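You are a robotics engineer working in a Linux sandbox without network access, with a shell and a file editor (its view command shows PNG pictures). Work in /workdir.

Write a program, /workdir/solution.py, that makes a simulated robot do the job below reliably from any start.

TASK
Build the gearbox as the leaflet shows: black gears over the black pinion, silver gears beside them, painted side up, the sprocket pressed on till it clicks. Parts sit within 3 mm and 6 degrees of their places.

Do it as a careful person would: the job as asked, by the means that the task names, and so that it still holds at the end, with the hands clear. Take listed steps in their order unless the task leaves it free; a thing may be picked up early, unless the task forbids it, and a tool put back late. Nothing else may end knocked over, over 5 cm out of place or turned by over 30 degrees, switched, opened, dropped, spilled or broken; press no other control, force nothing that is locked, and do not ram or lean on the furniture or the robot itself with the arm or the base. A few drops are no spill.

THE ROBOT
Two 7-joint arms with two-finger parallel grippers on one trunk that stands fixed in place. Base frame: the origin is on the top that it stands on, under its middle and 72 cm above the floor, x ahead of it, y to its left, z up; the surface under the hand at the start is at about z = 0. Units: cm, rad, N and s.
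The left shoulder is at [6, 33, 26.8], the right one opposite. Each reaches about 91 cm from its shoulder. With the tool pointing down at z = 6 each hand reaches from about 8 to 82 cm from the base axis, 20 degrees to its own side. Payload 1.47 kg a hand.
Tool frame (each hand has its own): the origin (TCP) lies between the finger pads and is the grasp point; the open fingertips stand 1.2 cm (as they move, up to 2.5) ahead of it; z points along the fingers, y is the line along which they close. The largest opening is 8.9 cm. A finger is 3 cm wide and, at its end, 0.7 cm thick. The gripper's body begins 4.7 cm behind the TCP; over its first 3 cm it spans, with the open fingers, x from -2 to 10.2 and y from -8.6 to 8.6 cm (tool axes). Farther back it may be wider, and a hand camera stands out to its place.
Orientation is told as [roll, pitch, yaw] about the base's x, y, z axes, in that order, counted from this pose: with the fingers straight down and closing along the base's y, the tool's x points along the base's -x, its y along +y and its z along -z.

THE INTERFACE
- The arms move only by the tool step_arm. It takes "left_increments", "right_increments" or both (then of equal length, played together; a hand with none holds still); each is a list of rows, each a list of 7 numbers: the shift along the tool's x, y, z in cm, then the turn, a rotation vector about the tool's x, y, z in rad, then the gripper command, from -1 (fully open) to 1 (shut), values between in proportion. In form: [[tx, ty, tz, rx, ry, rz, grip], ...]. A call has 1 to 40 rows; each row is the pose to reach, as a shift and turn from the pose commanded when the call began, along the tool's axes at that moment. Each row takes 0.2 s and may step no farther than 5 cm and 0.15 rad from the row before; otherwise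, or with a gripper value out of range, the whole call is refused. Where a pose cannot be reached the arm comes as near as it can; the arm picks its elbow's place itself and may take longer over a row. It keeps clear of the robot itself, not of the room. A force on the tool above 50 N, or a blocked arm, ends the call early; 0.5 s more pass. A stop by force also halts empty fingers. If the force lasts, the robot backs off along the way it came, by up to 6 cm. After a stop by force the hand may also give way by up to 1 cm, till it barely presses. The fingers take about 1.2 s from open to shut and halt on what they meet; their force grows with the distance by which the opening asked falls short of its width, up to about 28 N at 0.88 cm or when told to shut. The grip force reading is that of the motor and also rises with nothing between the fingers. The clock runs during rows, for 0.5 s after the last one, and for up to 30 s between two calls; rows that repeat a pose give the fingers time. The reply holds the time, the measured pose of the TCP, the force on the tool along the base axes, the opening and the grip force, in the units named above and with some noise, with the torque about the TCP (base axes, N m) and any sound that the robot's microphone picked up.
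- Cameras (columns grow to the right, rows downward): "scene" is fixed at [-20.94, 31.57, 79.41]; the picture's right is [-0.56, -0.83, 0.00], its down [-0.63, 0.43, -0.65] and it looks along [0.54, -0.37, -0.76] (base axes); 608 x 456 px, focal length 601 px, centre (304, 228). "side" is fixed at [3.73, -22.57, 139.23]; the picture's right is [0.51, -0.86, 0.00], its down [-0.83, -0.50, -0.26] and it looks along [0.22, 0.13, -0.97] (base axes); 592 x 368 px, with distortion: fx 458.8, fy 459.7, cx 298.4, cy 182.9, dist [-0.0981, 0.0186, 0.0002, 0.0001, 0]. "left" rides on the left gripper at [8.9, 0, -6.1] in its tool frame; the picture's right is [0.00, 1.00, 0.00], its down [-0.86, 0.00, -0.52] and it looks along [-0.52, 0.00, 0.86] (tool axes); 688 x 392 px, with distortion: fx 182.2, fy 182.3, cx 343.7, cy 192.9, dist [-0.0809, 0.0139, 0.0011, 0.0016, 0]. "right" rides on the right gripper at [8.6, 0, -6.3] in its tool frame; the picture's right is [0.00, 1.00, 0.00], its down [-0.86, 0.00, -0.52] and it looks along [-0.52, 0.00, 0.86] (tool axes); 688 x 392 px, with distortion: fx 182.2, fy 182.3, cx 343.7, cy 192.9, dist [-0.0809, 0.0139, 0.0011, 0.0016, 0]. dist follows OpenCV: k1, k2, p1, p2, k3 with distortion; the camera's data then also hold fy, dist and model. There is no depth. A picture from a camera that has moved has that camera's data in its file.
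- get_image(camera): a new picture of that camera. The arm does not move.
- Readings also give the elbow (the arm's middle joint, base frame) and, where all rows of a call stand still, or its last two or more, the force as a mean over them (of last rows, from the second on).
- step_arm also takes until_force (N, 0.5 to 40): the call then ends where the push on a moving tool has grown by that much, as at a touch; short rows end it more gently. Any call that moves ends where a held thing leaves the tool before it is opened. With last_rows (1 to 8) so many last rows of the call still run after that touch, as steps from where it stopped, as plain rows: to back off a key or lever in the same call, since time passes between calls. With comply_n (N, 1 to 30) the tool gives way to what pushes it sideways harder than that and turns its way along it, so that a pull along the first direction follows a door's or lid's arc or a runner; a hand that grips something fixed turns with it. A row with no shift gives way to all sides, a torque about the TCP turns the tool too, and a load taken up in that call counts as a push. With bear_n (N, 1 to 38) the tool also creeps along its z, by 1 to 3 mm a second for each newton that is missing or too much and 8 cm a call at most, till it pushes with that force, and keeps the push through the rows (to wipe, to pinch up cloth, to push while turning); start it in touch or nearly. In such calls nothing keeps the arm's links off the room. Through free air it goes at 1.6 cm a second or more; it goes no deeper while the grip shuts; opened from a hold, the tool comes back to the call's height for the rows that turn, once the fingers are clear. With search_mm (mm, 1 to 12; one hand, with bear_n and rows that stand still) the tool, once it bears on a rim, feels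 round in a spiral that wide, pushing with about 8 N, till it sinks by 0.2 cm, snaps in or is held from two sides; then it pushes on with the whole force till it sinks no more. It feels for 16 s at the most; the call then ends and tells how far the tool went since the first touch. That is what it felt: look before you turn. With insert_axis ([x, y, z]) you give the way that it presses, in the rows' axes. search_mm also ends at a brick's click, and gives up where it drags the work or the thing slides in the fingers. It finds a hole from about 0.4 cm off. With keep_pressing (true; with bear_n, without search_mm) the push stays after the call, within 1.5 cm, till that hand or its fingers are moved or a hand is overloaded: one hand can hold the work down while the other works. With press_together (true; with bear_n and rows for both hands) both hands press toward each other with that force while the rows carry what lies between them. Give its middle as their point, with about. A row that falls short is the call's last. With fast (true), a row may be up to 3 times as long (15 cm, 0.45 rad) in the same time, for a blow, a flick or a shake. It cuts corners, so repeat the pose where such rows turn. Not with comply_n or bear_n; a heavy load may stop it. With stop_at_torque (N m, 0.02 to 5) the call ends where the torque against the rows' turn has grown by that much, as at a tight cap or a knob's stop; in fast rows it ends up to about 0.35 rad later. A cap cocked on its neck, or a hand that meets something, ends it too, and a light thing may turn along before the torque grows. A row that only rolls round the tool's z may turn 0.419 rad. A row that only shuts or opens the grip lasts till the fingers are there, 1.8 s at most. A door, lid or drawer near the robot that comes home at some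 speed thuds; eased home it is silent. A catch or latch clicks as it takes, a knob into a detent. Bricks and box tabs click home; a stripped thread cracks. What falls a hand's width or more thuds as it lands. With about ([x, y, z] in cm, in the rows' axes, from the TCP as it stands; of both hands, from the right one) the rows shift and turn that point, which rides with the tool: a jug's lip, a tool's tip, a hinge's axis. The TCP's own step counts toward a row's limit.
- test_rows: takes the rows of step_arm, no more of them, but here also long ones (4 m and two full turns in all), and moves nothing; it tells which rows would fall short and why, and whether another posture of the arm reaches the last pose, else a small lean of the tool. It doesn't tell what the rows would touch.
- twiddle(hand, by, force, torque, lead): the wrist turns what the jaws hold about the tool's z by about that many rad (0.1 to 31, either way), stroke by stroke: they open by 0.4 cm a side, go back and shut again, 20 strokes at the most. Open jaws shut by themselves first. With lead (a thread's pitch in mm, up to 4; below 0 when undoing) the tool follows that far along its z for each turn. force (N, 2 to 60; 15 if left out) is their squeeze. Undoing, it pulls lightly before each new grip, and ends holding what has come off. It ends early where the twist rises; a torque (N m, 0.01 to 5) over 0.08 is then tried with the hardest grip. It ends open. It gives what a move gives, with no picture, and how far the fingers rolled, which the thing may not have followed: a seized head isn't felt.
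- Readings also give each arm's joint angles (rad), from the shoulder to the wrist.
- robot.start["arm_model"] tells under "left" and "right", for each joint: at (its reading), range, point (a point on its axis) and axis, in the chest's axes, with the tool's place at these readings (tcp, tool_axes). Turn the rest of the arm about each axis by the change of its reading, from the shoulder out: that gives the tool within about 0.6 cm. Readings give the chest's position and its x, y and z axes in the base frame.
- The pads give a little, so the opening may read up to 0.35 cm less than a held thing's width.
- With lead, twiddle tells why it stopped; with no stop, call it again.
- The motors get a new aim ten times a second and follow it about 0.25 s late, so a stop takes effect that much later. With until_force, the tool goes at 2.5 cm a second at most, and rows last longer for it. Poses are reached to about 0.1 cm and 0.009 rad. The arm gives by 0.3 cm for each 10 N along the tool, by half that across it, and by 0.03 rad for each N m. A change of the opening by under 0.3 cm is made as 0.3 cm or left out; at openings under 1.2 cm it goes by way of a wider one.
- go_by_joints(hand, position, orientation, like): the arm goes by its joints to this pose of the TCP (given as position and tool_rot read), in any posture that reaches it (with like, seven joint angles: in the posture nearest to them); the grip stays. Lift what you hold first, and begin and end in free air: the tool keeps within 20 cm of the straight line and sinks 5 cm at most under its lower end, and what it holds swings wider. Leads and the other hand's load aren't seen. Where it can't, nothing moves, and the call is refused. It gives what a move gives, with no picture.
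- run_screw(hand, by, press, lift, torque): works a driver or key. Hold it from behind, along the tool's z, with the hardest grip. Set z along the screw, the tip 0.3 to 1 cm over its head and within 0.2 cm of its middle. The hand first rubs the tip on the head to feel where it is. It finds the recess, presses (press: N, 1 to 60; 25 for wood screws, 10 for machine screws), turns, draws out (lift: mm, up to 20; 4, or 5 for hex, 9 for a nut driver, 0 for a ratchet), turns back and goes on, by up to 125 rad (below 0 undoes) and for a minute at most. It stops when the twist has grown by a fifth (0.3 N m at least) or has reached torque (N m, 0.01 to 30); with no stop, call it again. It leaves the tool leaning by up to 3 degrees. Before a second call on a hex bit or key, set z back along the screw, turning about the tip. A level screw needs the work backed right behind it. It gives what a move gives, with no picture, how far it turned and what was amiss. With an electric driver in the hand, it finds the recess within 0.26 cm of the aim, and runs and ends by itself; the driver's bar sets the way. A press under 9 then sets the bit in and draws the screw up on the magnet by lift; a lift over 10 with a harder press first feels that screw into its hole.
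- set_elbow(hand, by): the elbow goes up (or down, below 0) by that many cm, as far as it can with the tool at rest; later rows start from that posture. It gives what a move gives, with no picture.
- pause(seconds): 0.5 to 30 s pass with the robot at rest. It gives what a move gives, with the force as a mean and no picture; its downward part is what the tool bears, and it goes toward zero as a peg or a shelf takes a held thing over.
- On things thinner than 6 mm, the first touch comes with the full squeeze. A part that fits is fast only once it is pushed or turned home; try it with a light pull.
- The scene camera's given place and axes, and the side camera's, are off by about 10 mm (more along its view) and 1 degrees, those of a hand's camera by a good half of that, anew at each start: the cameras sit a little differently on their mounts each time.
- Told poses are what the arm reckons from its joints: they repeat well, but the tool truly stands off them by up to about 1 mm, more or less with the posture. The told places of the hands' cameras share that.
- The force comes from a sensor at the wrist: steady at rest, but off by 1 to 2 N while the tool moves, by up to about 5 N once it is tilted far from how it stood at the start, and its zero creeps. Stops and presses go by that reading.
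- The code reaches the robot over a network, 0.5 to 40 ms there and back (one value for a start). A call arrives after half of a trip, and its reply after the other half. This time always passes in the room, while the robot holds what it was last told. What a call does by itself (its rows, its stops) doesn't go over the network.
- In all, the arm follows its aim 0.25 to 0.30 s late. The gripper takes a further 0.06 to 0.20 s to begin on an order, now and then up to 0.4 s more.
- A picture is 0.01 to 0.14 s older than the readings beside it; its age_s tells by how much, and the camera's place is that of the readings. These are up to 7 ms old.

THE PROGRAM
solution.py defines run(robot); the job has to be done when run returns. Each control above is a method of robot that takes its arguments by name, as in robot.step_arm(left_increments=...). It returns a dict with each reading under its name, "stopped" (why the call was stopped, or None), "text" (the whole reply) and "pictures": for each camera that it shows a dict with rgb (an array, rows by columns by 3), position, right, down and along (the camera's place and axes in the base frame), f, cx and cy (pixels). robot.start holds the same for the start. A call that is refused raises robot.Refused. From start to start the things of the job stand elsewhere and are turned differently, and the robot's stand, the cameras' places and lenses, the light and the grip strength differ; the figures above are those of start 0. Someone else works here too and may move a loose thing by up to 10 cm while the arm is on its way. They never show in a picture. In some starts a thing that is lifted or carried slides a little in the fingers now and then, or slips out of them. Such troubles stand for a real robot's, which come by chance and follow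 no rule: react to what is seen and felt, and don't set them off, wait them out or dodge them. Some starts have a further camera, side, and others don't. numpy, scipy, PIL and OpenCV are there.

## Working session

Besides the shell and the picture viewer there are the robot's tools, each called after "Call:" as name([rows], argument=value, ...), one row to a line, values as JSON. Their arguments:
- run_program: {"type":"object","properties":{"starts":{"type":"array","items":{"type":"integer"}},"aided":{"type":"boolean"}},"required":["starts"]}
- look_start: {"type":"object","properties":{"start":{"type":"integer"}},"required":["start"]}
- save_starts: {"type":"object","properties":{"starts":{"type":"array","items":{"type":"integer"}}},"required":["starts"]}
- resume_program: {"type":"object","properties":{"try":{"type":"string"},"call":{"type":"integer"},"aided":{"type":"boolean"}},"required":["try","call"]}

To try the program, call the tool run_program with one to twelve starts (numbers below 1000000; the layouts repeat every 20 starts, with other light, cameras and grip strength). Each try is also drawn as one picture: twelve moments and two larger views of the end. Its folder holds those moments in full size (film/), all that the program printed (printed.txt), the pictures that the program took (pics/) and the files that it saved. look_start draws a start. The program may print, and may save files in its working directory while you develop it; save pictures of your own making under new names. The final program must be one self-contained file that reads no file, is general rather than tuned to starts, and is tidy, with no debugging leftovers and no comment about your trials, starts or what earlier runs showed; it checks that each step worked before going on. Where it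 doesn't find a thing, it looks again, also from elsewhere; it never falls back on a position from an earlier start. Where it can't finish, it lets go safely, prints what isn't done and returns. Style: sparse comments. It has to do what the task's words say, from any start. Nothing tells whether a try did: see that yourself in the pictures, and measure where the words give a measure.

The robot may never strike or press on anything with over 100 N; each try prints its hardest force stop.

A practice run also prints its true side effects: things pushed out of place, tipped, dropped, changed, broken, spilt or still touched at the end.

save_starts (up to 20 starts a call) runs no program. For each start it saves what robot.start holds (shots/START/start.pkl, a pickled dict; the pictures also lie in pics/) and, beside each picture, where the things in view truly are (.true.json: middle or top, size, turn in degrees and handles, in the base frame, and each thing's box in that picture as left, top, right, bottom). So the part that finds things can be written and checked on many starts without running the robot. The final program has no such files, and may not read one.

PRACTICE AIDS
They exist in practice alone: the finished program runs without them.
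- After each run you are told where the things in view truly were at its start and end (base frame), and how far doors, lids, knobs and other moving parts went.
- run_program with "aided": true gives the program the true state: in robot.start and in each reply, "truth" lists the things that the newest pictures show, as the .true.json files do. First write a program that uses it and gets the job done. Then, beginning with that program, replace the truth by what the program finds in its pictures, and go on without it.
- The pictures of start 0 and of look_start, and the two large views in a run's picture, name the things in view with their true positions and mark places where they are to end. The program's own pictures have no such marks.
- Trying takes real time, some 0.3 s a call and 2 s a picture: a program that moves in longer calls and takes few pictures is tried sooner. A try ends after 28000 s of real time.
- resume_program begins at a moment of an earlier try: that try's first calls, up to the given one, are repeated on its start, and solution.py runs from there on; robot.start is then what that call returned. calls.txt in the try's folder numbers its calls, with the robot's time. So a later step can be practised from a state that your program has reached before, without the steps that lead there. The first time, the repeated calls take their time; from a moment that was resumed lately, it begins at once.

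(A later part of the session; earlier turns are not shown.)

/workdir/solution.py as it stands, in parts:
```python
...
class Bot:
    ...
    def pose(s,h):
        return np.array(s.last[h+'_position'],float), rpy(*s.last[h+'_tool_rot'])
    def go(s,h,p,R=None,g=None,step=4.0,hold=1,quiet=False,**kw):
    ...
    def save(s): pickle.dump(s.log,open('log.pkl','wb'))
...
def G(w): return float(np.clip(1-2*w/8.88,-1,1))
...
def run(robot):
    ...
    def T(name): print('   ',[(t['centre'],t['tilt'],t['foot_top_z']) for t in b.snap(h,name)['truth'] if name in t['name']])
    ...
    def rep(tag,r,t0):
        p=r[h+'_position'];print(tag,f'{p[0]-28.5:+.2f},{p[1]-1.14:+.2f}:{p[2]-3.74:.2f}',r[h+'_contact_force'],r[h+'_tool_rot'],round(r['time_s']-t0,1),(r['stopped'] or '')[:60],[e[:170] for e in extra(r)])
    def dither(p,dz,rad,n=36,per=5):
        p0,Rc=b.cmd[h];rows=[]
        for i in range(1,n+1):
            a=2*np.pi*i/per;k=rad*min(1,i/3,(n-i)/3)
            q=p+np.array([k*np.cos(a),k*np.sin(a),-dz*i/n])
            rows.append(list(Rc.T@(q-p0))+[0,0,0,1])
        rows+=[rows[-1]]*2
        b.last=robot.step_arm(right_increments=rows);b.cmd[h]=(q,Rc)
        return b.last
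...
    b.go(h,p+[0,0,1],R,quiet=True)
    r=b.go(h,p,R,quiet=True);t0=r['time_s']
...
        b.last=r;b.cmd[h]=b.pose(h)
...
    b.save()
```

Call:
resume_program(try="006_start0", call=181, aided=true)

```text
start 0: the program ran to its end; ended at 504 s after 63 calls; force stops 0; side effects: gb dowel1 is still touched; picture: runs/010_start0/film.png
truly, at the start (base frame, cm): pinion shaft middle [44.0, 0.0, 6.6], turned -90.0 degrees; plain shaft middle [44.0, -6.0, 7.3], turned -90.0 degrees; red ringed silver gear middle [16.5, 20.1, 0.7], turned -167.0 degrees; yellow ringed silver gear middle [33.5, 10.5, 2.2], turned -90.0 degrees; yellow ringed black gear middle [27.6, 13.0, 2.2], turned 110.0 degrees; blue ringed silver gear middle [36.4, 18.4, 2.2], turned 47.0 degrees; blue ringed black gear middle [33.6, -34.7, 2.2], turned -85.0 degrees; green ringed silver gear middle [36.5, -24.2, 2.2], turned 25.0 degrees; green ringed black gear middle [45.4, 16.5, 2.2], turned -76.0 degrees; bronze spacer middle [50.2, 23.3, 1.9], turned -117.0 degrees; dowel pin middle [24.0, -22.8, 3.0], turned -90.0 degrees; ball bearing middle [49.1, -28.0, 2.0], turned 12.0 degrees; bronze spacer middle [18.6, 11.6, 0.4], turned 45.0 degrees; dowel pin middle [24.0, -27.0, 3.0], turned -90.0 degrees; ball bearing middle [20.3, -25.6, 1.4], turned 82.0 degrees; shift drum middle [44.0, -12.5, 6.8], turned -90.0 degrees
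truly, at the end (base frame, cm): pinion shaft middle [28.5, -2.8, 7.2], turned -90.0 degrees; plain shaft middle [28.5, -6.9, 7.9], turned -90.0 degrees; red ringed silver gear middle [28.5, -6.9, 5.2], turned 101.0 degrees; yellow ringed silver gear middle [28.5, -6.9, 6.6], turned -138.0 degrees; yellow ringed black gear middle [28.5, -2.8, 6.6], turned -177.0 degrees; blue ringed silver gear middle [28.5, -7.0, 8.0], turned 47.0 degrees; blue ringed black gear middle [28.5, -2.8, 8.0], turned -84.0 degrees; green ringed silver gear middle [28.5, -7.0, 9.4], turned -65.0 degrees; green ringed black gear middle [28.5, -2.8, 9.4], turned -77.0 degrees; bronze spacer middle [28.5, -2.8, 10.5], turned -117.0 degrees; dowel pin middle [28.5, 1.2, 13.0], turned -180.0 degrees; ball bearing middle [49.1, -28.0, 2.0], turned 12.0 degrees; bronze spacer middle [28.5, -7.0, 10.5], turned 135.0 degrees; dowel pin middle [24.0, -27.0, 3.0], turned -90.0 degrees; ball bearing middle [20.2, -25.6, 1.4], turned 82.0 degrees; shift drum middle [44.0, -12.5, 6.8], turned -90.0 degrees
0,0,0.07 -0.01,+0.07:10.66 [-0.9, -1.1, 2.5] [0.0, 0.0, -1.571] 8.2  []
0,0,0.07 +0.03,+0.07:10.64 [-2.6, -4.0, 9.0] [0.0, 0.0, -1.571] 16.4  []
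    [([28.5, 1.2, 12.9], 0, [11.8, 14.0]), ([24.0, -27.0, 3.0], 0, [1.9, 4.1])]
0.06,0,0.07 +0.04,+0.05:10.65 [-0.9, -1.2, 2.8] [0.0, 0.0, -1.571] 8.2  []
0.06,0,0.07 +0.05,+0.05:10.54 [-2.1, -3.0, 6.7] [0.0, 0.0, -1.571] 16.4  []
    [([28.5, 1.2, 13.0], 1, [11.8, 14.1]), ([24.0, -27.0, 3.0], 0, [1.9, 4.1])]
0,-0.06,0.1 -0.02,+0.01:10.64 [0.4, -0.3, 3.0] [0.002, 0.0, -1.571] 8.2  []
0,-0.06,0.1 +0.03,+0.04:10.45 [1.5, 0.8, 4.5] [0.004, 0.004, -1.569] 16.4  []
    [([28.5, 1.2, 13.0], 2, [11.8, 14.1]), ([24.0, -27.0, 3.0], 0, [1.9, 4.1])]
-0.08,0.08,0.14 -0.03,+0.05:10.63 [0.7, -3.9, 3.6] [0.0, -0.004, -1.571] 8.2  []
-0.08,0.08,0.14 +0.00,+0.08:10.62 [0.2, -4.9, 9.1] [0.002, -0.002, -1.571] 16.4  []
    [([28.5, 1.2, 12.9], 0, [11.8, 14.0]), ([24.0, -27.0, 3.0], 0, [1.9, 4.1])]
0.12,0,0.14 +0.07,+0.06:10.64 [-1.7, 0.5, 2.8] [-0.002, 0.002, -1.569] 8.1  []
0.12,0,0.14 +0.06,+0.07:10.52 [-2.8, -1.3, 7.3] [-0.002, 0.002, -1.569] 16.3  []
    [([28.5, 1.2, 13.0], 2, [11.9, 14.1]), ([24.0, -27.0, 3.0], 0, [1.9, 4.1])]
0,0.12,0.14 +0.02,+0.13:10.67 [-0.8, -3.4, 3.8] [0.0, -0.004, -1.571] 8.2  []
0,0.12,0.14 +0.02,+0.13:10.64 [-1.0, -4.6, 9.2] [0.002, 0.0, -1.569] 16.4  []
    [([28.5, 1.2, 12.9], 1, [11.8, 14.0]), ([24.0, -27.0, 3.0], 0, [1.9, 4.1])]
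0,0,0 +0.00,+0.07:10.64 [-0.1, -1.2, 2.6] [0.0, 0.0, -1.569] 8.2  []
0,0,0 +0.03,+0.10:10.52 [0.0, -0.8, 5.4] [0.002, 0.002, -1.569] 16.3  []
    [([28.5, 1.2, 13.0], 1, [11.9, 14.1]), ([24.0, -27.0, 3.0], 0, [1.9, 4.1])]
0.03,0,0 +0.01,+0.07:10.62 [-0.1, -1.5, 3.2] [0.0, 0.0, -1.569] 8.2  []
0.03,0,0 +0.02,+0.09:10.58 [-1.2, -2.8, 6.9] [0.0, 0.0, -1.569] 16.4  []
    [([28.5, 1.2, 13.0], 1, [11.9, 14.1]), ([24.0, -27.0, 3.0], 0, [1.9, 4.1])]
0,0.03,0 +0.05,+0.10:10.65 [1.1, 0.6, 2.7] [0.002, 0.002, -1.569] 8.2  []
0,0.03,0 +0.05,+0.10:10.64 [-1.4, -3.0, 9.7] [0.0, 0.0, -1.569] 16.3  []
    [([28.5, 1.2, 13.0], 1, [11.9, 14.1]), ([24.0, -27.0, 3.0], 0, [1.9, 4.1])]
```

```bash
cd /workdir; python3 - <<'EOF'
s=open('solution.py').read()
s=s[:s.index("    for dx,dy,rad in")]+'''    p=np.array([28.52,1.2,14.55])
    b.go(h,p+[0,0,1],R,quiet=True)
    r=b.go(h,p,R,quiet=True);t0=r['time_s']
    r=dither(b.cmd[h][0],0.3,0.07);rep('set',r,t0)
    b.go(h,b.cmd[h][0],g=G(2.5),hold=3,quiet=True);b.go(h,[28.52,1.2,17],quiet=True);T('dowel')
    b.go(h,[28.52,1.2,17],g=1,hold=3,quiet=True)
    for f in (5,10,15,20,25,30,38):
        b.go(h,[28.52,1.2,15.6],quiet=True)
        r=b.go(h,[28.52,1.2,14],step=0.1,until_force=2,quiet=True);t0=r['time_s'];rep('touch',r,t0)
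        r=robot.step_arm(right_increments=[[0,0,0,0,0,0,1]]*15,bear_n=f,comply_n=1);rep(f'bear {f}',r,t0)
        b.last=r;b.cmd[h]=b.pose(h)
        b.go(h,b.cmd[h][0]+[0,0,2],step=0.5,quiet=True);b.go(h,[28.52,1.2,17],R,quiet=True);T('dowel')
    b.save()
'''
open('solution.py','w').write(s)
EOF
```

```text
(no output)
```

Call:
resume_program(try="006_start0", call=181, aided=true)

```text
start 0: the program ran to its end; ended at 379 s after 49 calls; force stops 0; side effects: none; picture: runs/011_start0/film.png
truly, at the start (base frame, cm): pinion shaft middle [44.0, 0.0, 6.6], turned -90.0 degrees; plain shaft middle [44.0, -6.0, 7.3], turned -90.0 degrees; red ringed silver gear middle [16.5, 20.1, 0.7], turned -167.0 degrees; yellow ringed silver gear middle [33.5, 10.5, 2.2], turned -90.0 degrees; yellow ringed black gear middle [27.6, 13.0, 2.2], turned 110.0 degrees; blue ringed silver gear middle [36.4, 18.4, 2.2], turned 47.0 degrees; blue ringed black gear middle [33.6, -34.7, 2.2], turned -85.0 degrees; green ringed silver gear middle [36.5, -24.2, 2.2], turned 25.0 degrees; green ringed black gear middle [45.4, 16.5, 2.2], turned -76.0 degrees; bronze spacer middle [50.2, 23.3, 1.9], turned -117.0 degrees; dowel pin middle [24.0, -22.8, 3.0], turned -90.0 degrees; ball bearing middle [49.1, -28.0, 2.0], turned 12.0 degrees; bronze spacer middle [18.6, 11.6, 0.4], turned 45.0 degrees; dowel pin middle [24.0, -27.0, 3.0], turned -90.0 degrees; ball bearing middle [20.3, -25.6, 1.4], turned 82.0 degrees; shift drum middle [44.0, -12.5, 6.8], turned -90.0 degrees
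truly, at the end (base frame, cm): pinion shaft middle [28.5, -2.8, 7.2], turned -90.0 degrees; plain shaft middle [28.5, -7.0, 7.9], turned -90.0 degrees; red ringed silver gear middle [28.5, -6.9, 5.2], turned 101.0 degrees; yellow ringed silver gear middle [28.5, -7.0, 6.6], turned -138.0 degrees; yellow ringed black gear middle [28.5, -2.8, 6.6], turned -176.0 degrees; blue ringed silver gear middle [28.5, -7.0, 8.0], turned 47.0 degrees; blue ringed black gear middle [28.5, -2.8, 8.0], turned -84.0 degrees; green ringed silver gear middle [28.5, -7.0, 9.4], turned -65.0 degrees; green ringed black gear middle [28.5, -2.8, 9.4], turned -77.0 degrees; bronze spacer middle [28.5, -2.9, 10.5], turned -117.0 degrees; dowel pin middle [28.6, 1.2, 11.0], turned 180.0 degrees; ball bearing middle [49.1, -28.0, 2.0], turned 12.0 degrees; bronze spacer middle [28.5, -7.0, 10.5], turned 135.0 degrees; dowel pin middle [24.0, -27.0, 3.0], turned -90.0 degrees; ball bearing middle [20.3, -25.6, 1.4], turned 82.0 degrees; shift drum middle [44.0, -12.5, 6.8], turned -90.0 degrees
set +0.04,+0.08:10.66 [-0.4, -1.6, 2.5] [0.0, 0.0, -1.569] 8.2  []
    [([28.5, 1.2, 11.8], 1, [10.7, 12.9]), ([24.0, -27.0, 3.0], 0, [1.9, 4.1])]
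touch +0.04,+0.10:11.54 [0.3, -0.3, 0.8] [0.0, 0.0, -1.569] 0.0 stopped in row 6 (right hand): the force on the tool changed []
bear 5 +0.14,+0.20:11.44 [0.2, -0.2, 5.4] [0.003, 0.004, -1.569] 3.6  []
    [([28.5, 1.2, 11.7], 2, [10.6, 12.8]), ([24.0, -27.0, 3.0], 0, [1.9, 4.1])]
touch -0.04,-0.04:11.41 [0.2, -0.3, 0.5] [0.0, 0.0, -1.569] 0.0 stopped in row 5 (right hand): the force on the tool changed []
bear 10 +0.07,+0.13:11.29 [0.7, -0.3, 9.6] [0.005, 0.007, -1.571] 3.6  []
    [([28.5, 1.2, 11.5], 3, [10.4, 12.7]), ([24.0, -27.0, 3.0], 0, [1.9, 4.1])]
touch -0.09,-0.17:11.24 [0.5, -0.1, 1.0] [-0.005, -0.01, -1.572] 0.0 stopped in row 3 (right hand): the force on the tool changed []
bear 15 -0.02,-0.10:11.18 [0.1, -1.4, 14.9] [0.001, 0.002, -1.572] 3.6  []
    [([28.5, 1.2, 11.4], 3, [10.3, 12.5]), ([24.0, -27.0, 3.0], 0, [1.9, 4.1])]
touch -0.10,-0.25:11.17 [0.6, -0.3, 1.0] [-0.005, -0.011, -1.573] 0.0 stopped in row 3 (right hand): the force on the tool changed []
bear 20 -0.10,-0.29:10.85 [-0.7, -2.5, 22.3] [0.004, 0.005, -1.574] 3.6  []
    [([28.5, 1.2, 11.1], 4, [10.0, 12.3]), ([24.0, -27.0, 3.0], 0, [1.9, 4.1])]
touch -0.23,-0.30:10.88 [0.4, -0.4, 1.0] [-0.012, -0.019, -1.573] 0.0 stopped in row 2 (right hand): the force on the tool changed []
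bear 25 -0.33,-0.36:10.71 [-0.7, -2.6, 26.1] [0.007, 0.011, -1.574] 3.6  []
    [([28.5, 1.2, 11.0], 2, [9.9, 12.1]), ([24.0, -27.0, 3.0], 0, [1.9, 4.1])]
touch -0.29,-0.49:10.75 [0.6, 0.3, 1.3] [-0.014, -0.018, -1.574] 0.0 stopped in row 3 (right hand): the force on the tool changed []
bear 30 -0.34,-0.57:10.70 [0.6, -0.4, 28.7] [0.021, 0.025, -1.567] 3.6  []
    [([28.5, 1.2, 11.0], 2, [9.9, 12.1]), ([24.0, -27.0, 3.0], 0, [1.9, 4.1])]
touch -0.32,-0.50:10.77 [0.0, -0.6, 1.4] [-0.018, -0.028, -1.569] 0.0 stopped in row 3 (right hand): the force on the tool changed []
bear 38 -0.44,-0.71:10.66 [0.6, -0.2, 35.9] [0.014, 0.038, -1.571] 3.6  []
    [([28.6, 1.2, 11.0], 4, [9.9, 12.2]), ([24.0, -27.0, 3.0], 0, [1.9, 4.1])]
```

```bash
cd /workdir && ls -la . runs tmp | head -120 && cat geo.py explore_lib.py
```

```text
.:
total 40
drwxr-xr-x  7 agent agent 4096 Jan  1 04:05 .
drwxr-xr-x 22 root  root  4096 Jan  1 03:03 ..
-rw-r--r--  1 agent agent 1527 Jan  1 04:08 explore_lib.py
-rw-r--r--  1 agent agent 1687 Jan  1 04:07 geo.py
drwxr-xr-x  2 agent agent 4096 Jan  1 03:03 pics
drwxr-xr-x 12 agent agent 4096 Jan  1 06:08 runs
drwxr-xr-x 22 agent agent 4096 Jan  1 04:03 shots
-rw-r--r--  1 agent agent 3656 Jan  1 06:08 solution.py
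drwxr-xr-x  3 agent agent 4096 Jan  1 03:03 start0
drwxr-xr-x  2 agent agent 4096 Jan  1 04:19 tmp

runs:
total 48
drwxr-xr-x 12 agent agent 4096 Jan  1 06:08 .
drwxr-xr-x  7 agent agent 4096 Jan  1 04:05 ..
drwxr-xr-x  4 agent agent 4096 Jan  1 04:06 002_start0
drwxr-xr-x  4 agent agent 4096 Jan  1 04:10 003_start0
drwxr-xr-x  4 agent agent 4096 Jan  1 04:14 004_start0
drwxr-xr-x  4 agent agent 4096 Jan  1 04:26 005_start0
drwxr-xr-x  4 agent agent 4096 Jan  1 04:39 006_start0
drwxr-xr-x  4 agent agent 4096 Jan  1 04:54 007_start0
drwxr-xr-x  4 agent agent 4096 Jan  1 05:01 008_start0
drwxr-xr-x  4 agent agent 4096 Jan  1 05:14 009_start0
drwxr-xr-x  4 agent agent 4096 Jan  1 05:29 010_start0
drwxr-xr-x  4 agent agent 4096 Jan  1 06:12 011_start0

tmp:
total 19212
drwxr-xr-x 2 agent agent    4096 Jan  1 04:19 .
drwxr-xr-x 7 agent agent    4096 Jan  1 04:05 ..
-rw-r--r-- 1 agent agent  686961 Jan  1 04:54 a.png
-rw-r--r-- 1 agent agent 2872971 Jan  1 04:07 b.png
-rw-r--r-- 1 agent agent    3418 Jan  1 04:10 ba.py
-rw-r--r-- 1 agent agent    3390 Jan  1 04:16 ba2.py
-rw-r--r-- 1 agent agent     293 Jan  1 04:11 cal0.pkl
-rw-r--r-- 1 agent agent     293 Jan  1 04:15 cal0b.pkl
-rw-r--r-- 1 agent agent    1276 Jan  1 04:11 g1.py
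-rw-r--r-- 1 agent agent     852 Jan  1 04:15 g2.py
-rw-r--r-- 1 agent agent    3058 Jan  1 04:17 g3.py
-rw-r--r-- 1 agent agent    1038 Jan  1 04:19 g4.py
-rw-r--r-- 1 agent agent 3150807 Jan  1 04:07 leaf.png
-rw-r--r-- 1 agent agent    1263 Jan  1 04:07 leaf.py
-rw-r--r-- 1 agent agent 2900064 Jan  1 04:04 m0.png
-rw-r--r-- 1 agent agent 2952839 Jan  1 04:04 m1.png
-rw-r--r-- 1 agent agent 2819061 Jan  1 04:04 m2.png
-rw-r--r-- 1 agent agent 1018074 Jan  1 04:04 m3.png
-rw-r--r-- 1 agent agent 3207800 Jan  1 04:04 s0.png
import numpy as np, cv2, json, pickle
from scipy.spatial.transform import Rotation as Rot
def ray(p, uv):
    uv=np.asarray(uv,float).reshape(-1,1,2)
    K=np.array([[p['f'],0,p['cx']],[0,p.get('fy',p['f']),p['cy']],[0,0,1]])
    n=cv2.undistortPointsIter(uv,K,np.array(p.get('dist',[0,0,0,0,0]),float),None,None,(3,50,1e-9)).reshape(-1,2)
    return n[:,:1]*np.array(p['right'])+n[:,1:]*np.array(p['down'])+np.array(p['along'])
def hit(p,uv,z):
    d=ray(p,uv); o=np.array(p['position'])
    return o+d*((z-o[2])/d[:,2:])
def tri(ps,uvs):
    A=np.zeros((3,3));b=np.zeros(3)
    for p,uv in zip(ps,uvs):
        d=ray(p,uv)[0];d/=np.linalg.norm(d);M=np.eye(3)-np.outer(d,d);A+=M;b+=M@np.array(p['position'])
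    return np.linalg.solve(A,b)
def proj(p,P):
    Rm=np.array([p['right'],p['down'],p['along']]); q=(np.asarray(P,float)-p['position'])@Rm.T
    x=q[...,0]/q[...,2];y=q[...,1]/q[...,2];k=p.get('dist',[0]*5);r2=x*x+y*y;s=1+k[0]*r2+k[1]*r2*r2
    xd=x*s+2*k[2]*x*y+k[3]*(r2+2*x*x);yd=y*s+k[2]*(r2+2*y*y)+2*k[3]*x*y
    return np.stack([p['f']*xd+p['cx'],p.get('fy',p['f'])*yd+p['cy']],-1)
def ortho(p,c,hx,hy,s):
    y,x=np.meshgrid(c[1]+hy-np.arange(int(2*hy*s))/s,c[0]+hx-np.arange(int(2*hx*s))/s)
    m=proj(p,np.stack([x,y,np.full_like(x,c[2])],-1)).astype(np.float32)
    return cv2.remap(p['rgb'],m[...,0],m[...,1],cv2.INTER_CUBIC)[:,:,::-1]
def grid(ims,n):
    h=max(i.shape[0] for i in ims);w=max(i.shape[1] for i in ims)
    ims=[cv2.copyMakeBorder(np.ascontiguousarray(i),0,h-i.shape[0],0,w-i.shape[1],cv2.BORDER_CONSTANT) for i in ims]
    while len(ims)%n: ims.append(np.zeros_like(ims[0]))
    return np.vstack([np.hstack(ims[i:i+n]) for i in range(0,len(ims),n)])
import numpy as np, cv2, pickle
from scipy.spatial.transform import Rotation as Rot
R0=np.diag([-1.,1,-1])
def rpy(r,p,y): return Rot.from_euler('xyz',[r,p,y]).as_matrix()@R0
class Bot:
    def __init__(s,robot):
        s.r=robot; s.last=robot.start; s.n=0; s.log=[]
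        s.cmd={h:s.pose(h) for h in ('left','right')}; s.g={'left':-1,'right':-1}
    def pose(s,h):
        return np.array(s.last[h+'_position'],float), rpy(*s.last[h+'_tool_rot'])
    def go(s,h,p,R=None,g=None,step=4.0,hold=1,quiet=False,**kw):
        p0,Rc=s.cmd[h]; p=np.array(p,float)
        if R is None: R=Rc
        if g is None: g=s.g[h]
        s.g[h]=g
        d=Rc.T@(p-p0); w=Rot.from_matrix(Rc.T@R).as_rotvec()
        n=int(max(1,np.ceil(np.linalg.norm(d)/step),np.ceil(np.linalg.norm(w)/0.14)))
        rows=[list(d*i/n)+list(w*i/n)+[g] for i in range(1,n+1)]
        rows+= [rows[-1]]*hold
        s.last=s.r.step_arm(**{h+'_increments':rows},**kw)
        p1,R1=s.pose(h)
        s.cmd[h]=(p,R) if not s.last['stopped'] else (p1,R1)
        if not quiet: print(h,'->',np.round(p,2),'err',np.round(p1-p,2),np.round(Rot.from_matrix(R1@R.T).as_rotvec(),3),s.last['stopped'],s.last['time_s'],s.last[h+'_contact_force'],s.last[h+'_opening'],s.last[h+'_joint angles'])
        return s.last
    def snap(s,cam,tag=''):
        r=s.r.get_image(camera=cam)
        s.log.append((tag,cam,r['pictures'][cam],{k:v for k,v in s.last.items() if k not in('pictures','text')}))
        return r
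    def save(s): pickle.dump(s.log,open('log.pkl','wb'))
```

```bash
cd /workdir && cat runs/006_start0/solution.py; echo ------; cat solution.py; echo -----; cat tmp/ba2.py
```

```text
import numpy as np, cv2, pickle
from scipy.spatial.transform import Rotation as Rot
R0=np.diag([-1.,1,-1])
def rpy(r,p,y): return Rot.from_euler('xyz',[r,p,y]).as_matrix()@R0
class Bot:
    def __init__(s,robot):
        s.r=robot; s.last=robot.start; s.n=0; s.log=[]
        s.cmd={h:s.pose(h) for h in ('left','right')}; s.g={'left':-1,'right':-1}
    def pose(s,h):
        return np.array(s.last[h+'_position'],float), rpy(*s.last[h+'_tool_rot'])
    def go(s,h,p,R=None,g=None,step=4.0,hold=1,quiet=False,**kw):
        p0,Rc=s.cmd[h]; p=np.array(p,float)
        if R is None: R=Rc
        if g is None: g=s.g[h]
        s.g[h]=g
        d=Rc.T@(p-p0); w=Rot.from_matrix(Rc.T@R).as_rotvec()
        n=int(max(1,np.ceil(np.linalg.norm(d)/step),np.ceil(np.linalg.norm(w)/0.14)))
        rows=[list(d*i/n)+list(w*i/n)+[g] for i in range(1,n+1)]
        rows+= [rows[-1]]*hold
        s.last=s.r.step_arm(**{h+'_increments':rows},**kw)
        p1,R1=s.pose(h)
        s.cmd[h]=(p,R) if not s.last['stopped'] else (p1,R1)
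        if not quiet: print(h,'->',np.round(p,2),'err',np.round(p1-p,2),np.round(Rot.from_matrix(R1@R.T).as_rotvec(),3),s.last['stopped'],s.last['time_s'],s.last[h+'_contact_force'],s.last[h+'_opening'],s.last[h+'_joint angles'])
        return s.last
    def snap(s,cam,tag=''):
        r=s.r.get_image(camera=cam)
        s.log.append((tag,cam,r['pictures'][cam],{k:v for k,v in s.last.items() if k not in('pictures','text')}))
        return r
    def save(s): pickle.dump(s.log,open('log.pkl','wb'))
def tip(w): return 1.2+np.sqrt(5.5**2-(w/2-0.9)**2)-4.204
def G(w): return float(np.clip(1-2*w/8.88,-1,1))
def run(robot):
    b=Bot(robot)
    YAW={'right':-np.pi/2,'left':np.pi/2}
    HOME={'right':[30,-32,24],'left':[30,28,24]}
    for h in HOME: b.go(h,HOME[h],rpy(0,0,YAW[h]),quiet=True)
    def truth(name):
        T=b.r.get_image(camera='scene')['truth']
        return [t for t in T if name in t['name']]
    def job(h,name,xy,w,zt,seat,dz,yaw=None,near=2.0,lift=None):
        print('==',name)
        R=rpy(0,0,YAW[h] if yaw is None else yaw); R2=rpy(0,0,YAW[h])
        z=zt+tip(w)
        b.go(h,[*xy,22],R,G(w+2),quiet=True)
        b.go(h,[*xy,z+4],quiet=True);b.go(h,[*xy,z],step=1.5,quiet=True)
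        
        r=b.go(h,[*xy,z],g=1,hold=4); print('grip',r[h+'_finger_force'])
        b.snap(h,name+' grip')
        b.go(h,[*xy,z+2.5],step=0.5,quiet=True)
        b.go(h,[*xy,24],quiet=True)
        b.go(h,[*seat,24],R2,quiet=True)
        b.go(h,[*seat,z+dz+near+0.6],quiet=True)
        b.snap(h,name+' hover')
        r=b.go(h,[*seat,z+dz-0.15],step=0.2,until_force=8); print([l for l in r['text'].split('\n') if not l.startswith(('left','right','chest','time'))])
        
        p=b.cmd[h][0]
        b.go(h,p,g=G(w+1.5),hold=3,quiet=True)
        b.go(h,[*p[:2],22],quiet=True)
        print([(t['centre'],t['tilt'],t['foot_top_z']) for t in b.snap(h,name+' after')['truth'] if name in t['name']])
    A=(28.45,-2.8);B=(28.45,-7.0);C=(28.45,-12);P1=(28.45,1.2);P2=(28.45,-15.2)
    job('right','pinion',(44,0),1.4,9.0,A,0.6,near=2)
    job('right','plain',(44,-6),1.4,9.3,B,0.6,near=2)
    def gear(h,name,S,level,yaw=None):
        o='left' if h=='right' else 'right'
        b.go(o,HOME[o],quiet=True)
        t=truth(name)[0];w=t['size'][0];foot=t['foot_top_z'][0]
        top=13.6 if S==B else 12.2
        bottom=max(level+0.15,top+0.5-4.7-tip(w)-0.15)
        job(h,name,t['centre'][:2],w,foot+0.15,S,bottom-foot,yaw,near=top-bottom)
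    gear('right','red ringed',B,4.6,0)
    gear('left','yellow ringed black',A,6,0.3)
    gear('left','yellow ringed silver',B,6,2.4)
    gear('right','blue ringed black',A,7.4)
    gear('left','blue ringed silver',B,7.4)
    gear('left','green ringed black',A,8.8)
    gear('right','green ringed silver',B,8.8,0)
    b.go('right',HOME['right'],quiet=True)
    job('left','spacer',(50.2,23.3),2.2,1.65,A,10.1-1.5+0.15,near=2)
    job('left','spacer',(18.6,11.6),2.2,0.15,B,10.1+0.15,0,near=3.2)
    b.go('left',HOME['left'],quiet=True)
    job('right','dowel',(24,-22.8),0.8,3.2,P1,9.8-1.9,0,near=1.3)
    job('right','dowel',(24,-27),0.8,3.2,P2,9.8-1.9,0,near=1.3)
    job('right','drum',(44,-12.5),3.2,7.7,C,0.6)
    job('right','bridge',(42.5,-30.9),4.2,2.0,B,10.9-2.0,near=2.6)
    job('right','bearing',(49.1,-28),3.2,1.9,B,11.7-1.5,near=1.8)
    b.go('right',[28.45,-7,20],g=G(1.8),quiet=True)
    r=b.go('right',[28.45,-7,13.9],step=0.2,until_force=15); print(r['text'])
    b.go('right',[28.45,-7,22],quiet=True)
    job('right','sprocket',(29.1,-42.24),5.2,1.6,B,12.1-1.5,0,near=1.5)
    b.go('right',[28.45,-7,20],g=G(1.8),quiet=True)
    r=b.go('right',[28.45,-7,14.2],step=0.2,until_force=38); print(r['text'])
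    b.go('right',[28.45,-7,22],quiet=True)
    b.go('right',[36,-7,17],rpy(0,-0.5,0),g=-1,quiet=True); b.snap('right','end')
    b.go('right',[33,-12,22],rpy(0,0,0),g=-1,quiet=True)
    b.go('left',[30,10,24],rpy(0,0,np.pi/2),g=G(3),quiet=True)
    b.go('right',[36,-3,27],rpy(0,-0.7,np.pi/2-1),g=-1,quiet=True); b.snap('right','finger'); b.snap('scene','finger')
    b.go('right',HOME['right'],rpy(0,0,0))
    print(robot.test_rows(right_increments=[[0,0,20,0,0,0,-1],[14,0,20,0,0,0,-1],[20,0,20,0,0,0,-1]]))
    print(robot.test_rows(right_increments=[[0,0,10,0,0,0,-1]]))
    r=robot.go_by_joints(hand='right',position=[35,-25,24],orientation=[0,0,-1.57],like=[0.3,-0.4,0,2.4,0,1.0,-1.2]);print(r['text'])
    b.save()
------
import numpy as np, cv2, pickle
from scipy.spatial.transform import Rotation as Rot
R0=np.diag([-1.,1,-1])
def rpy(r,p,y): return Rot.from_euler('xyz',[r,p,y]).as_matrix()@R0
class Bot:
    def __init__(s,robot):
        s.r=robot; s.last=robot.start; s.n=0; s.log=[]
        s.cmd={h:s.pose(h) for h in ('left','right')}; s.g={'left':-1,'right':-1}
    def pose(s,h):
        return np.array(s.last[h+'_position'],float), rpy(*s.last[h+'_tool_rot'])
    def go(s,h,p,R=None,g=None,step=4.0,hold=1,quiet=False,**kw):
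        p0,Rc=s.cmd[h]; p=np.array(p,float)
        if R is None: R=Rc
        if g is None: g=s.g[h]
        s.g[h]=g
        d=Rc.T@(p-p0); w=Rot.from_matrix(Rc.T@R).as_rotvec()
        n=int(max(1,np.ceil(np.linalg.norm(d)/step),np.ceil(np.linalg.norm(w)/0.14)))
        rows=[list(d*i/n)+list(w*i/n)+[g] for i in range(1,n+1)]
        rows+= [rows[-1]]*hold
        s.last=s.r.step_arm(**{h+'_increments':rows},**kw)
        p1,R1=s.pose(h)
        s.cmd[h]=(p,R) if not s.last['stopped'] else (p1,R1)
        if not quiet: print(h,'->',np.round(p,2),'err',np.round(p1-p,2),np.round(Rot.from_matrix(R1@R.T).as_rotvec(),3),s.last['stopped'],s.last['time_s'],s.last[h+'_contact_force'],s.last[h+'_opening'],s.last[h+'_joint angles'])
        return s.last
    def snap(s,cam,tag=''):
        r=s.r.get_image(camera=cam)
        s.log.append((tag,cam,r['pictures'][cam],{k:v for k,v in s.last.items() if k not in('pictures','text')}))
        return r
    def save(s): pickle.dump(s.log,open('log.pkl','wb'))
def tip(w): return 1.2+np.sqrt(5.5**2-(w/2-0.9)**2)-4.204
def G(w): return float(np.clip(1-2*w/8.88,-1,1))
def extra(r): return [l for l in r['text'].split('\n') if not l.startswith(('left','right','chest','time','stopped'))]
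def run(robot):
    b=Bot(robot); b.g['right']=1; b.g['left']=G(3.7); h='right'
    def T(name): print('   ',[(t['centre'],t['tilt'],t['foot_top_z']) for t in b.snap(h,name)['truth'] if name in t['name']])
    def creep(xy,z0,z1,dz=0.1,fmax=38):
        for z in np.arange(z0,z1-1e-6,-dz):
            r=b.go(h,[*xy,z],hold=2,quiet=True)
            print('  ',round(z,2),r[h+'_position'],r[h+'_contact_force'],r[h+'_opening'],extra(r),r['stopped'])
            if r[h+'_contact_force'][2]>fmax or r['stopped']: break
    R=rpy(0,0,-np.pi/2)
    def rep(tag,r,t0):
        p=r[h+'_position'];print(tag,f'{p[0]-28.5:+.2f},{p[1]-1.14:+.2f}:{p[2]-3.74:.2f}',r[h+'_contact_force'],r[h+'_tool_rot'],round(r['time_s']-t0,1),(r['stopped'] or '')[:60],[e[:170] for e in extra(r)])
    def dither(p,dz,rad,n=36,per=5):
        p0,Rc=b.cmd[h];rows=[]
        for i in range(1,n+1):
            a=2*np.pi*i/per;k=rad*min(1,i/3,(n-i)/3)
            q=p+np.array([k*np.cos(a),k*np.sin(a),-dz*i/n])
            rows.append(list(Rc.T@(q-p0))+[0,0,0,1])
        rows+=[rows[-1]]*2
        b.last=robot.step_arm(right_increments=rows);b.cmd[h]=(q,Rc)
        return b.last
    p=np.array([28.52,1.2,14.55])
    b.go(h,p+[0,0,1],R,quiet=True)
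    r=b.go(h,p,R,quiet=True);t0=r['time_s']
    r=dither(b.cmd[h][0],0.3,0.07);rep('set',r,t0)
    b.go(h,b.cmd[h][0],g=G(2.5),hold=3,quiet=True);b.go(h,[28.52,1.2,17],quiet=True);T('dowel')
    b.go(h,[28.52,1.2,17],g=1,hold=3,quiet=True)
    for f in (5,10,15,20,25,30,38):
        b.go(h,[28.52,1.2,15.6],quiet=True)
        r=b.go(h,[28.52,1.2,14],step=0.1,until_force=2,quiet=True);t0=r['time_s'];rep('touch',r,t0)
        r=robot.step_arm(right_increments=[[0,0,0,0,0,0,1]]*15,bear_n=f,comply_n=1);rep(f'bear {f}',r,t0)
        b.last=r;b.cmd[h]=b.pose(h)
        b.go(h,b.cmd[h][0]+[0,0,2],step=0.5,quiet=True);b.go(h,[28.52,1.2,17],R,quiet=True);T('dowel')
    b.save()
-----
import sys,time; sys.path.insert(0,'/workdir')
from geo import *
from scipy.optimize import least_squares
def corrected(p,x):
    Rm=np.array([p['right'],p['down'],p['along']]).T
    U,_,V=np.linalg.svd(Rm);Rm=U@V
    R2=Rm@Rot.from_rotvec(x[3:6]).as_matrix()
    return dict(p,position=p['position']+Rm@x[:3],right=R2[:,0],down=R2[:,1],along=R2[:,2])
def feats(p,c,s=14,h=19):
    y,x=np.meshgrid(c[1]+h-np.arange(int(2*h*s))/s,c[0]+h-np.arange(int(2*h*s))/s)
    P=np.stack([x,y,np.full_like(x,c[2])],-1)
    m=proj(p,P).astype(np.float32)
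    g=cv2.cvtColor(p['rgb'],cv2.COLOR_RGB2GRAY)
    im=cv2.remap(g,m[...,0],m[...,1],cv2.INTER_CUBIC)
    ok=(m[...,0]>3)&(m[...,0]<684)&(m[...,1]>3)&(m[...,1]<225)&((P-p['position'])@p['along']>3)
    return im,ok,P,m
def matches(ps,c):
    sift=cv2.SIFT_create(1500,contrastThreshold=0.008)
    F=[]
    for p in ps:
        im,ok,P,m=feats(p,c)
        k,d=sift.detectAndCompute(im,cv2.erode(ok.astype(np.uint8),np.ones((9,9))))
        xy=np.array([q.pt for q in k],np.float32)-0.25
        uv=cv2.remap(m,xy[:,:1].copy(),xy[:,1:].copy(),cv2.INTER_LINEAR)[:,0]
        n=ray(dict(p,right=[1,0,0],down=[0,1,0],along=[0,0,1]),uv)
        F.append((xy,d,n/np.linalg.norm(n,axis=1,keepdims=True)))
    I=[];J=[];A=[];B=[]
    bf=cv2.BFMatcher()
    for i in range(len(ps)):
        for j in range(i):
            if np.linalg.norm(ps[i]['position']-ps[j]['position'])<3: continue
            for a,b in bf.knnMatch(F[i][1],F[j][1],k=2):
                if a.distance<0.75*b.distance and np.linalg.norm(F[i][0][a.queryIdx]-F[j][0][a.trainIdx])<70:
                    I.append(i);J.append(j);A.append(F[i][2][a.queryIdx]);B.append(F[j][2][a.trainIdx])
    return tuple(map(np.array,(I,J,A,B)))
def solve(ps,M,free=0,verbose=True):
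    I,J,A,B=M;n=len(ps)
    def res(x,pts=False):
        q=[corrected(p,x) for p in ps]
        O=np.array([p['position'] for p in q]);Rs=np.array([[p['right'],p['down'],p['along']] for p in q])
        if free:
            e=x[6:].reshape(n,6);O=O+e[:,:3];Rs=Rs@Rot.from_rotvec(e[:,3:]/30).as_matrix().transpose(0,2,1)
        a=np.einsum('ni,nij->nj',A,Rs[I]);b=np.einsum('ni,nij->nj',B,Rs[J])
        t=O[J]-O[I];ta=np.cross(t,a);tb=np.cross(t,b)
        if pts:
            nn=np.cross(a,b);return O[I]+a*((tb*nn).sum(1)/(nn*nn).sum(1))[:,None]
        r=182*(ta*b).sum(1)/np.sqrt((ta*ta).sum(1)+(tb*tb).sum(1))
        return r
    x=np.zeros(6+6*n*bool(free))
    for sc in (3,1,0.3):
      for it in range(3):
        w=1/np.sqrt(1+(res(x)/sc)**2)
        x=least_squares(lambda x:np.r_[w*res(x)/0.3,x[:3]/0.3,x[6:]/(free or 1)],x,method='lm',max_nfev=3*len(x)+3).x
    r=res(x);P=res(x,True)[abs(r)<0.5]
    if verbose: print(len(I),np.round(x[:3],3),np.round(np.degrees(x[3:6]),3),'mad',np.median(abs(r)).round(3),'z',[float(np.median(P[abs(P[:,2]-z0)<0.5,2]).round(3)) for z0 in (0,1.5)])
    if free and verbose>1: print(x[6:].reshape(n,6).round(3))
    return x
if __name__=='__main__':
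    L=pickle.load(open('runs/003_start0/log.pkl','rb'))
    for h in ('right','left'):
        ps=[p for t,c,p,r in L if c==h and t=='cal']
        M=matches(ps,np.array([27.3,-6,1.5]))
        solve(ps,M);solve(ps,M,0.01,2)
        for sub in ([0,1,2,3,4,5],[7,8,9,10,11,12],[0,1,9,10,11],[0,1,2,3,6],[0,1,3,5,6,7,8]):
            q=[ps[i] for i in sub];print(sub,end=' ');solve(q,matches(q,np.array([27.3,-6,1.5])))
```

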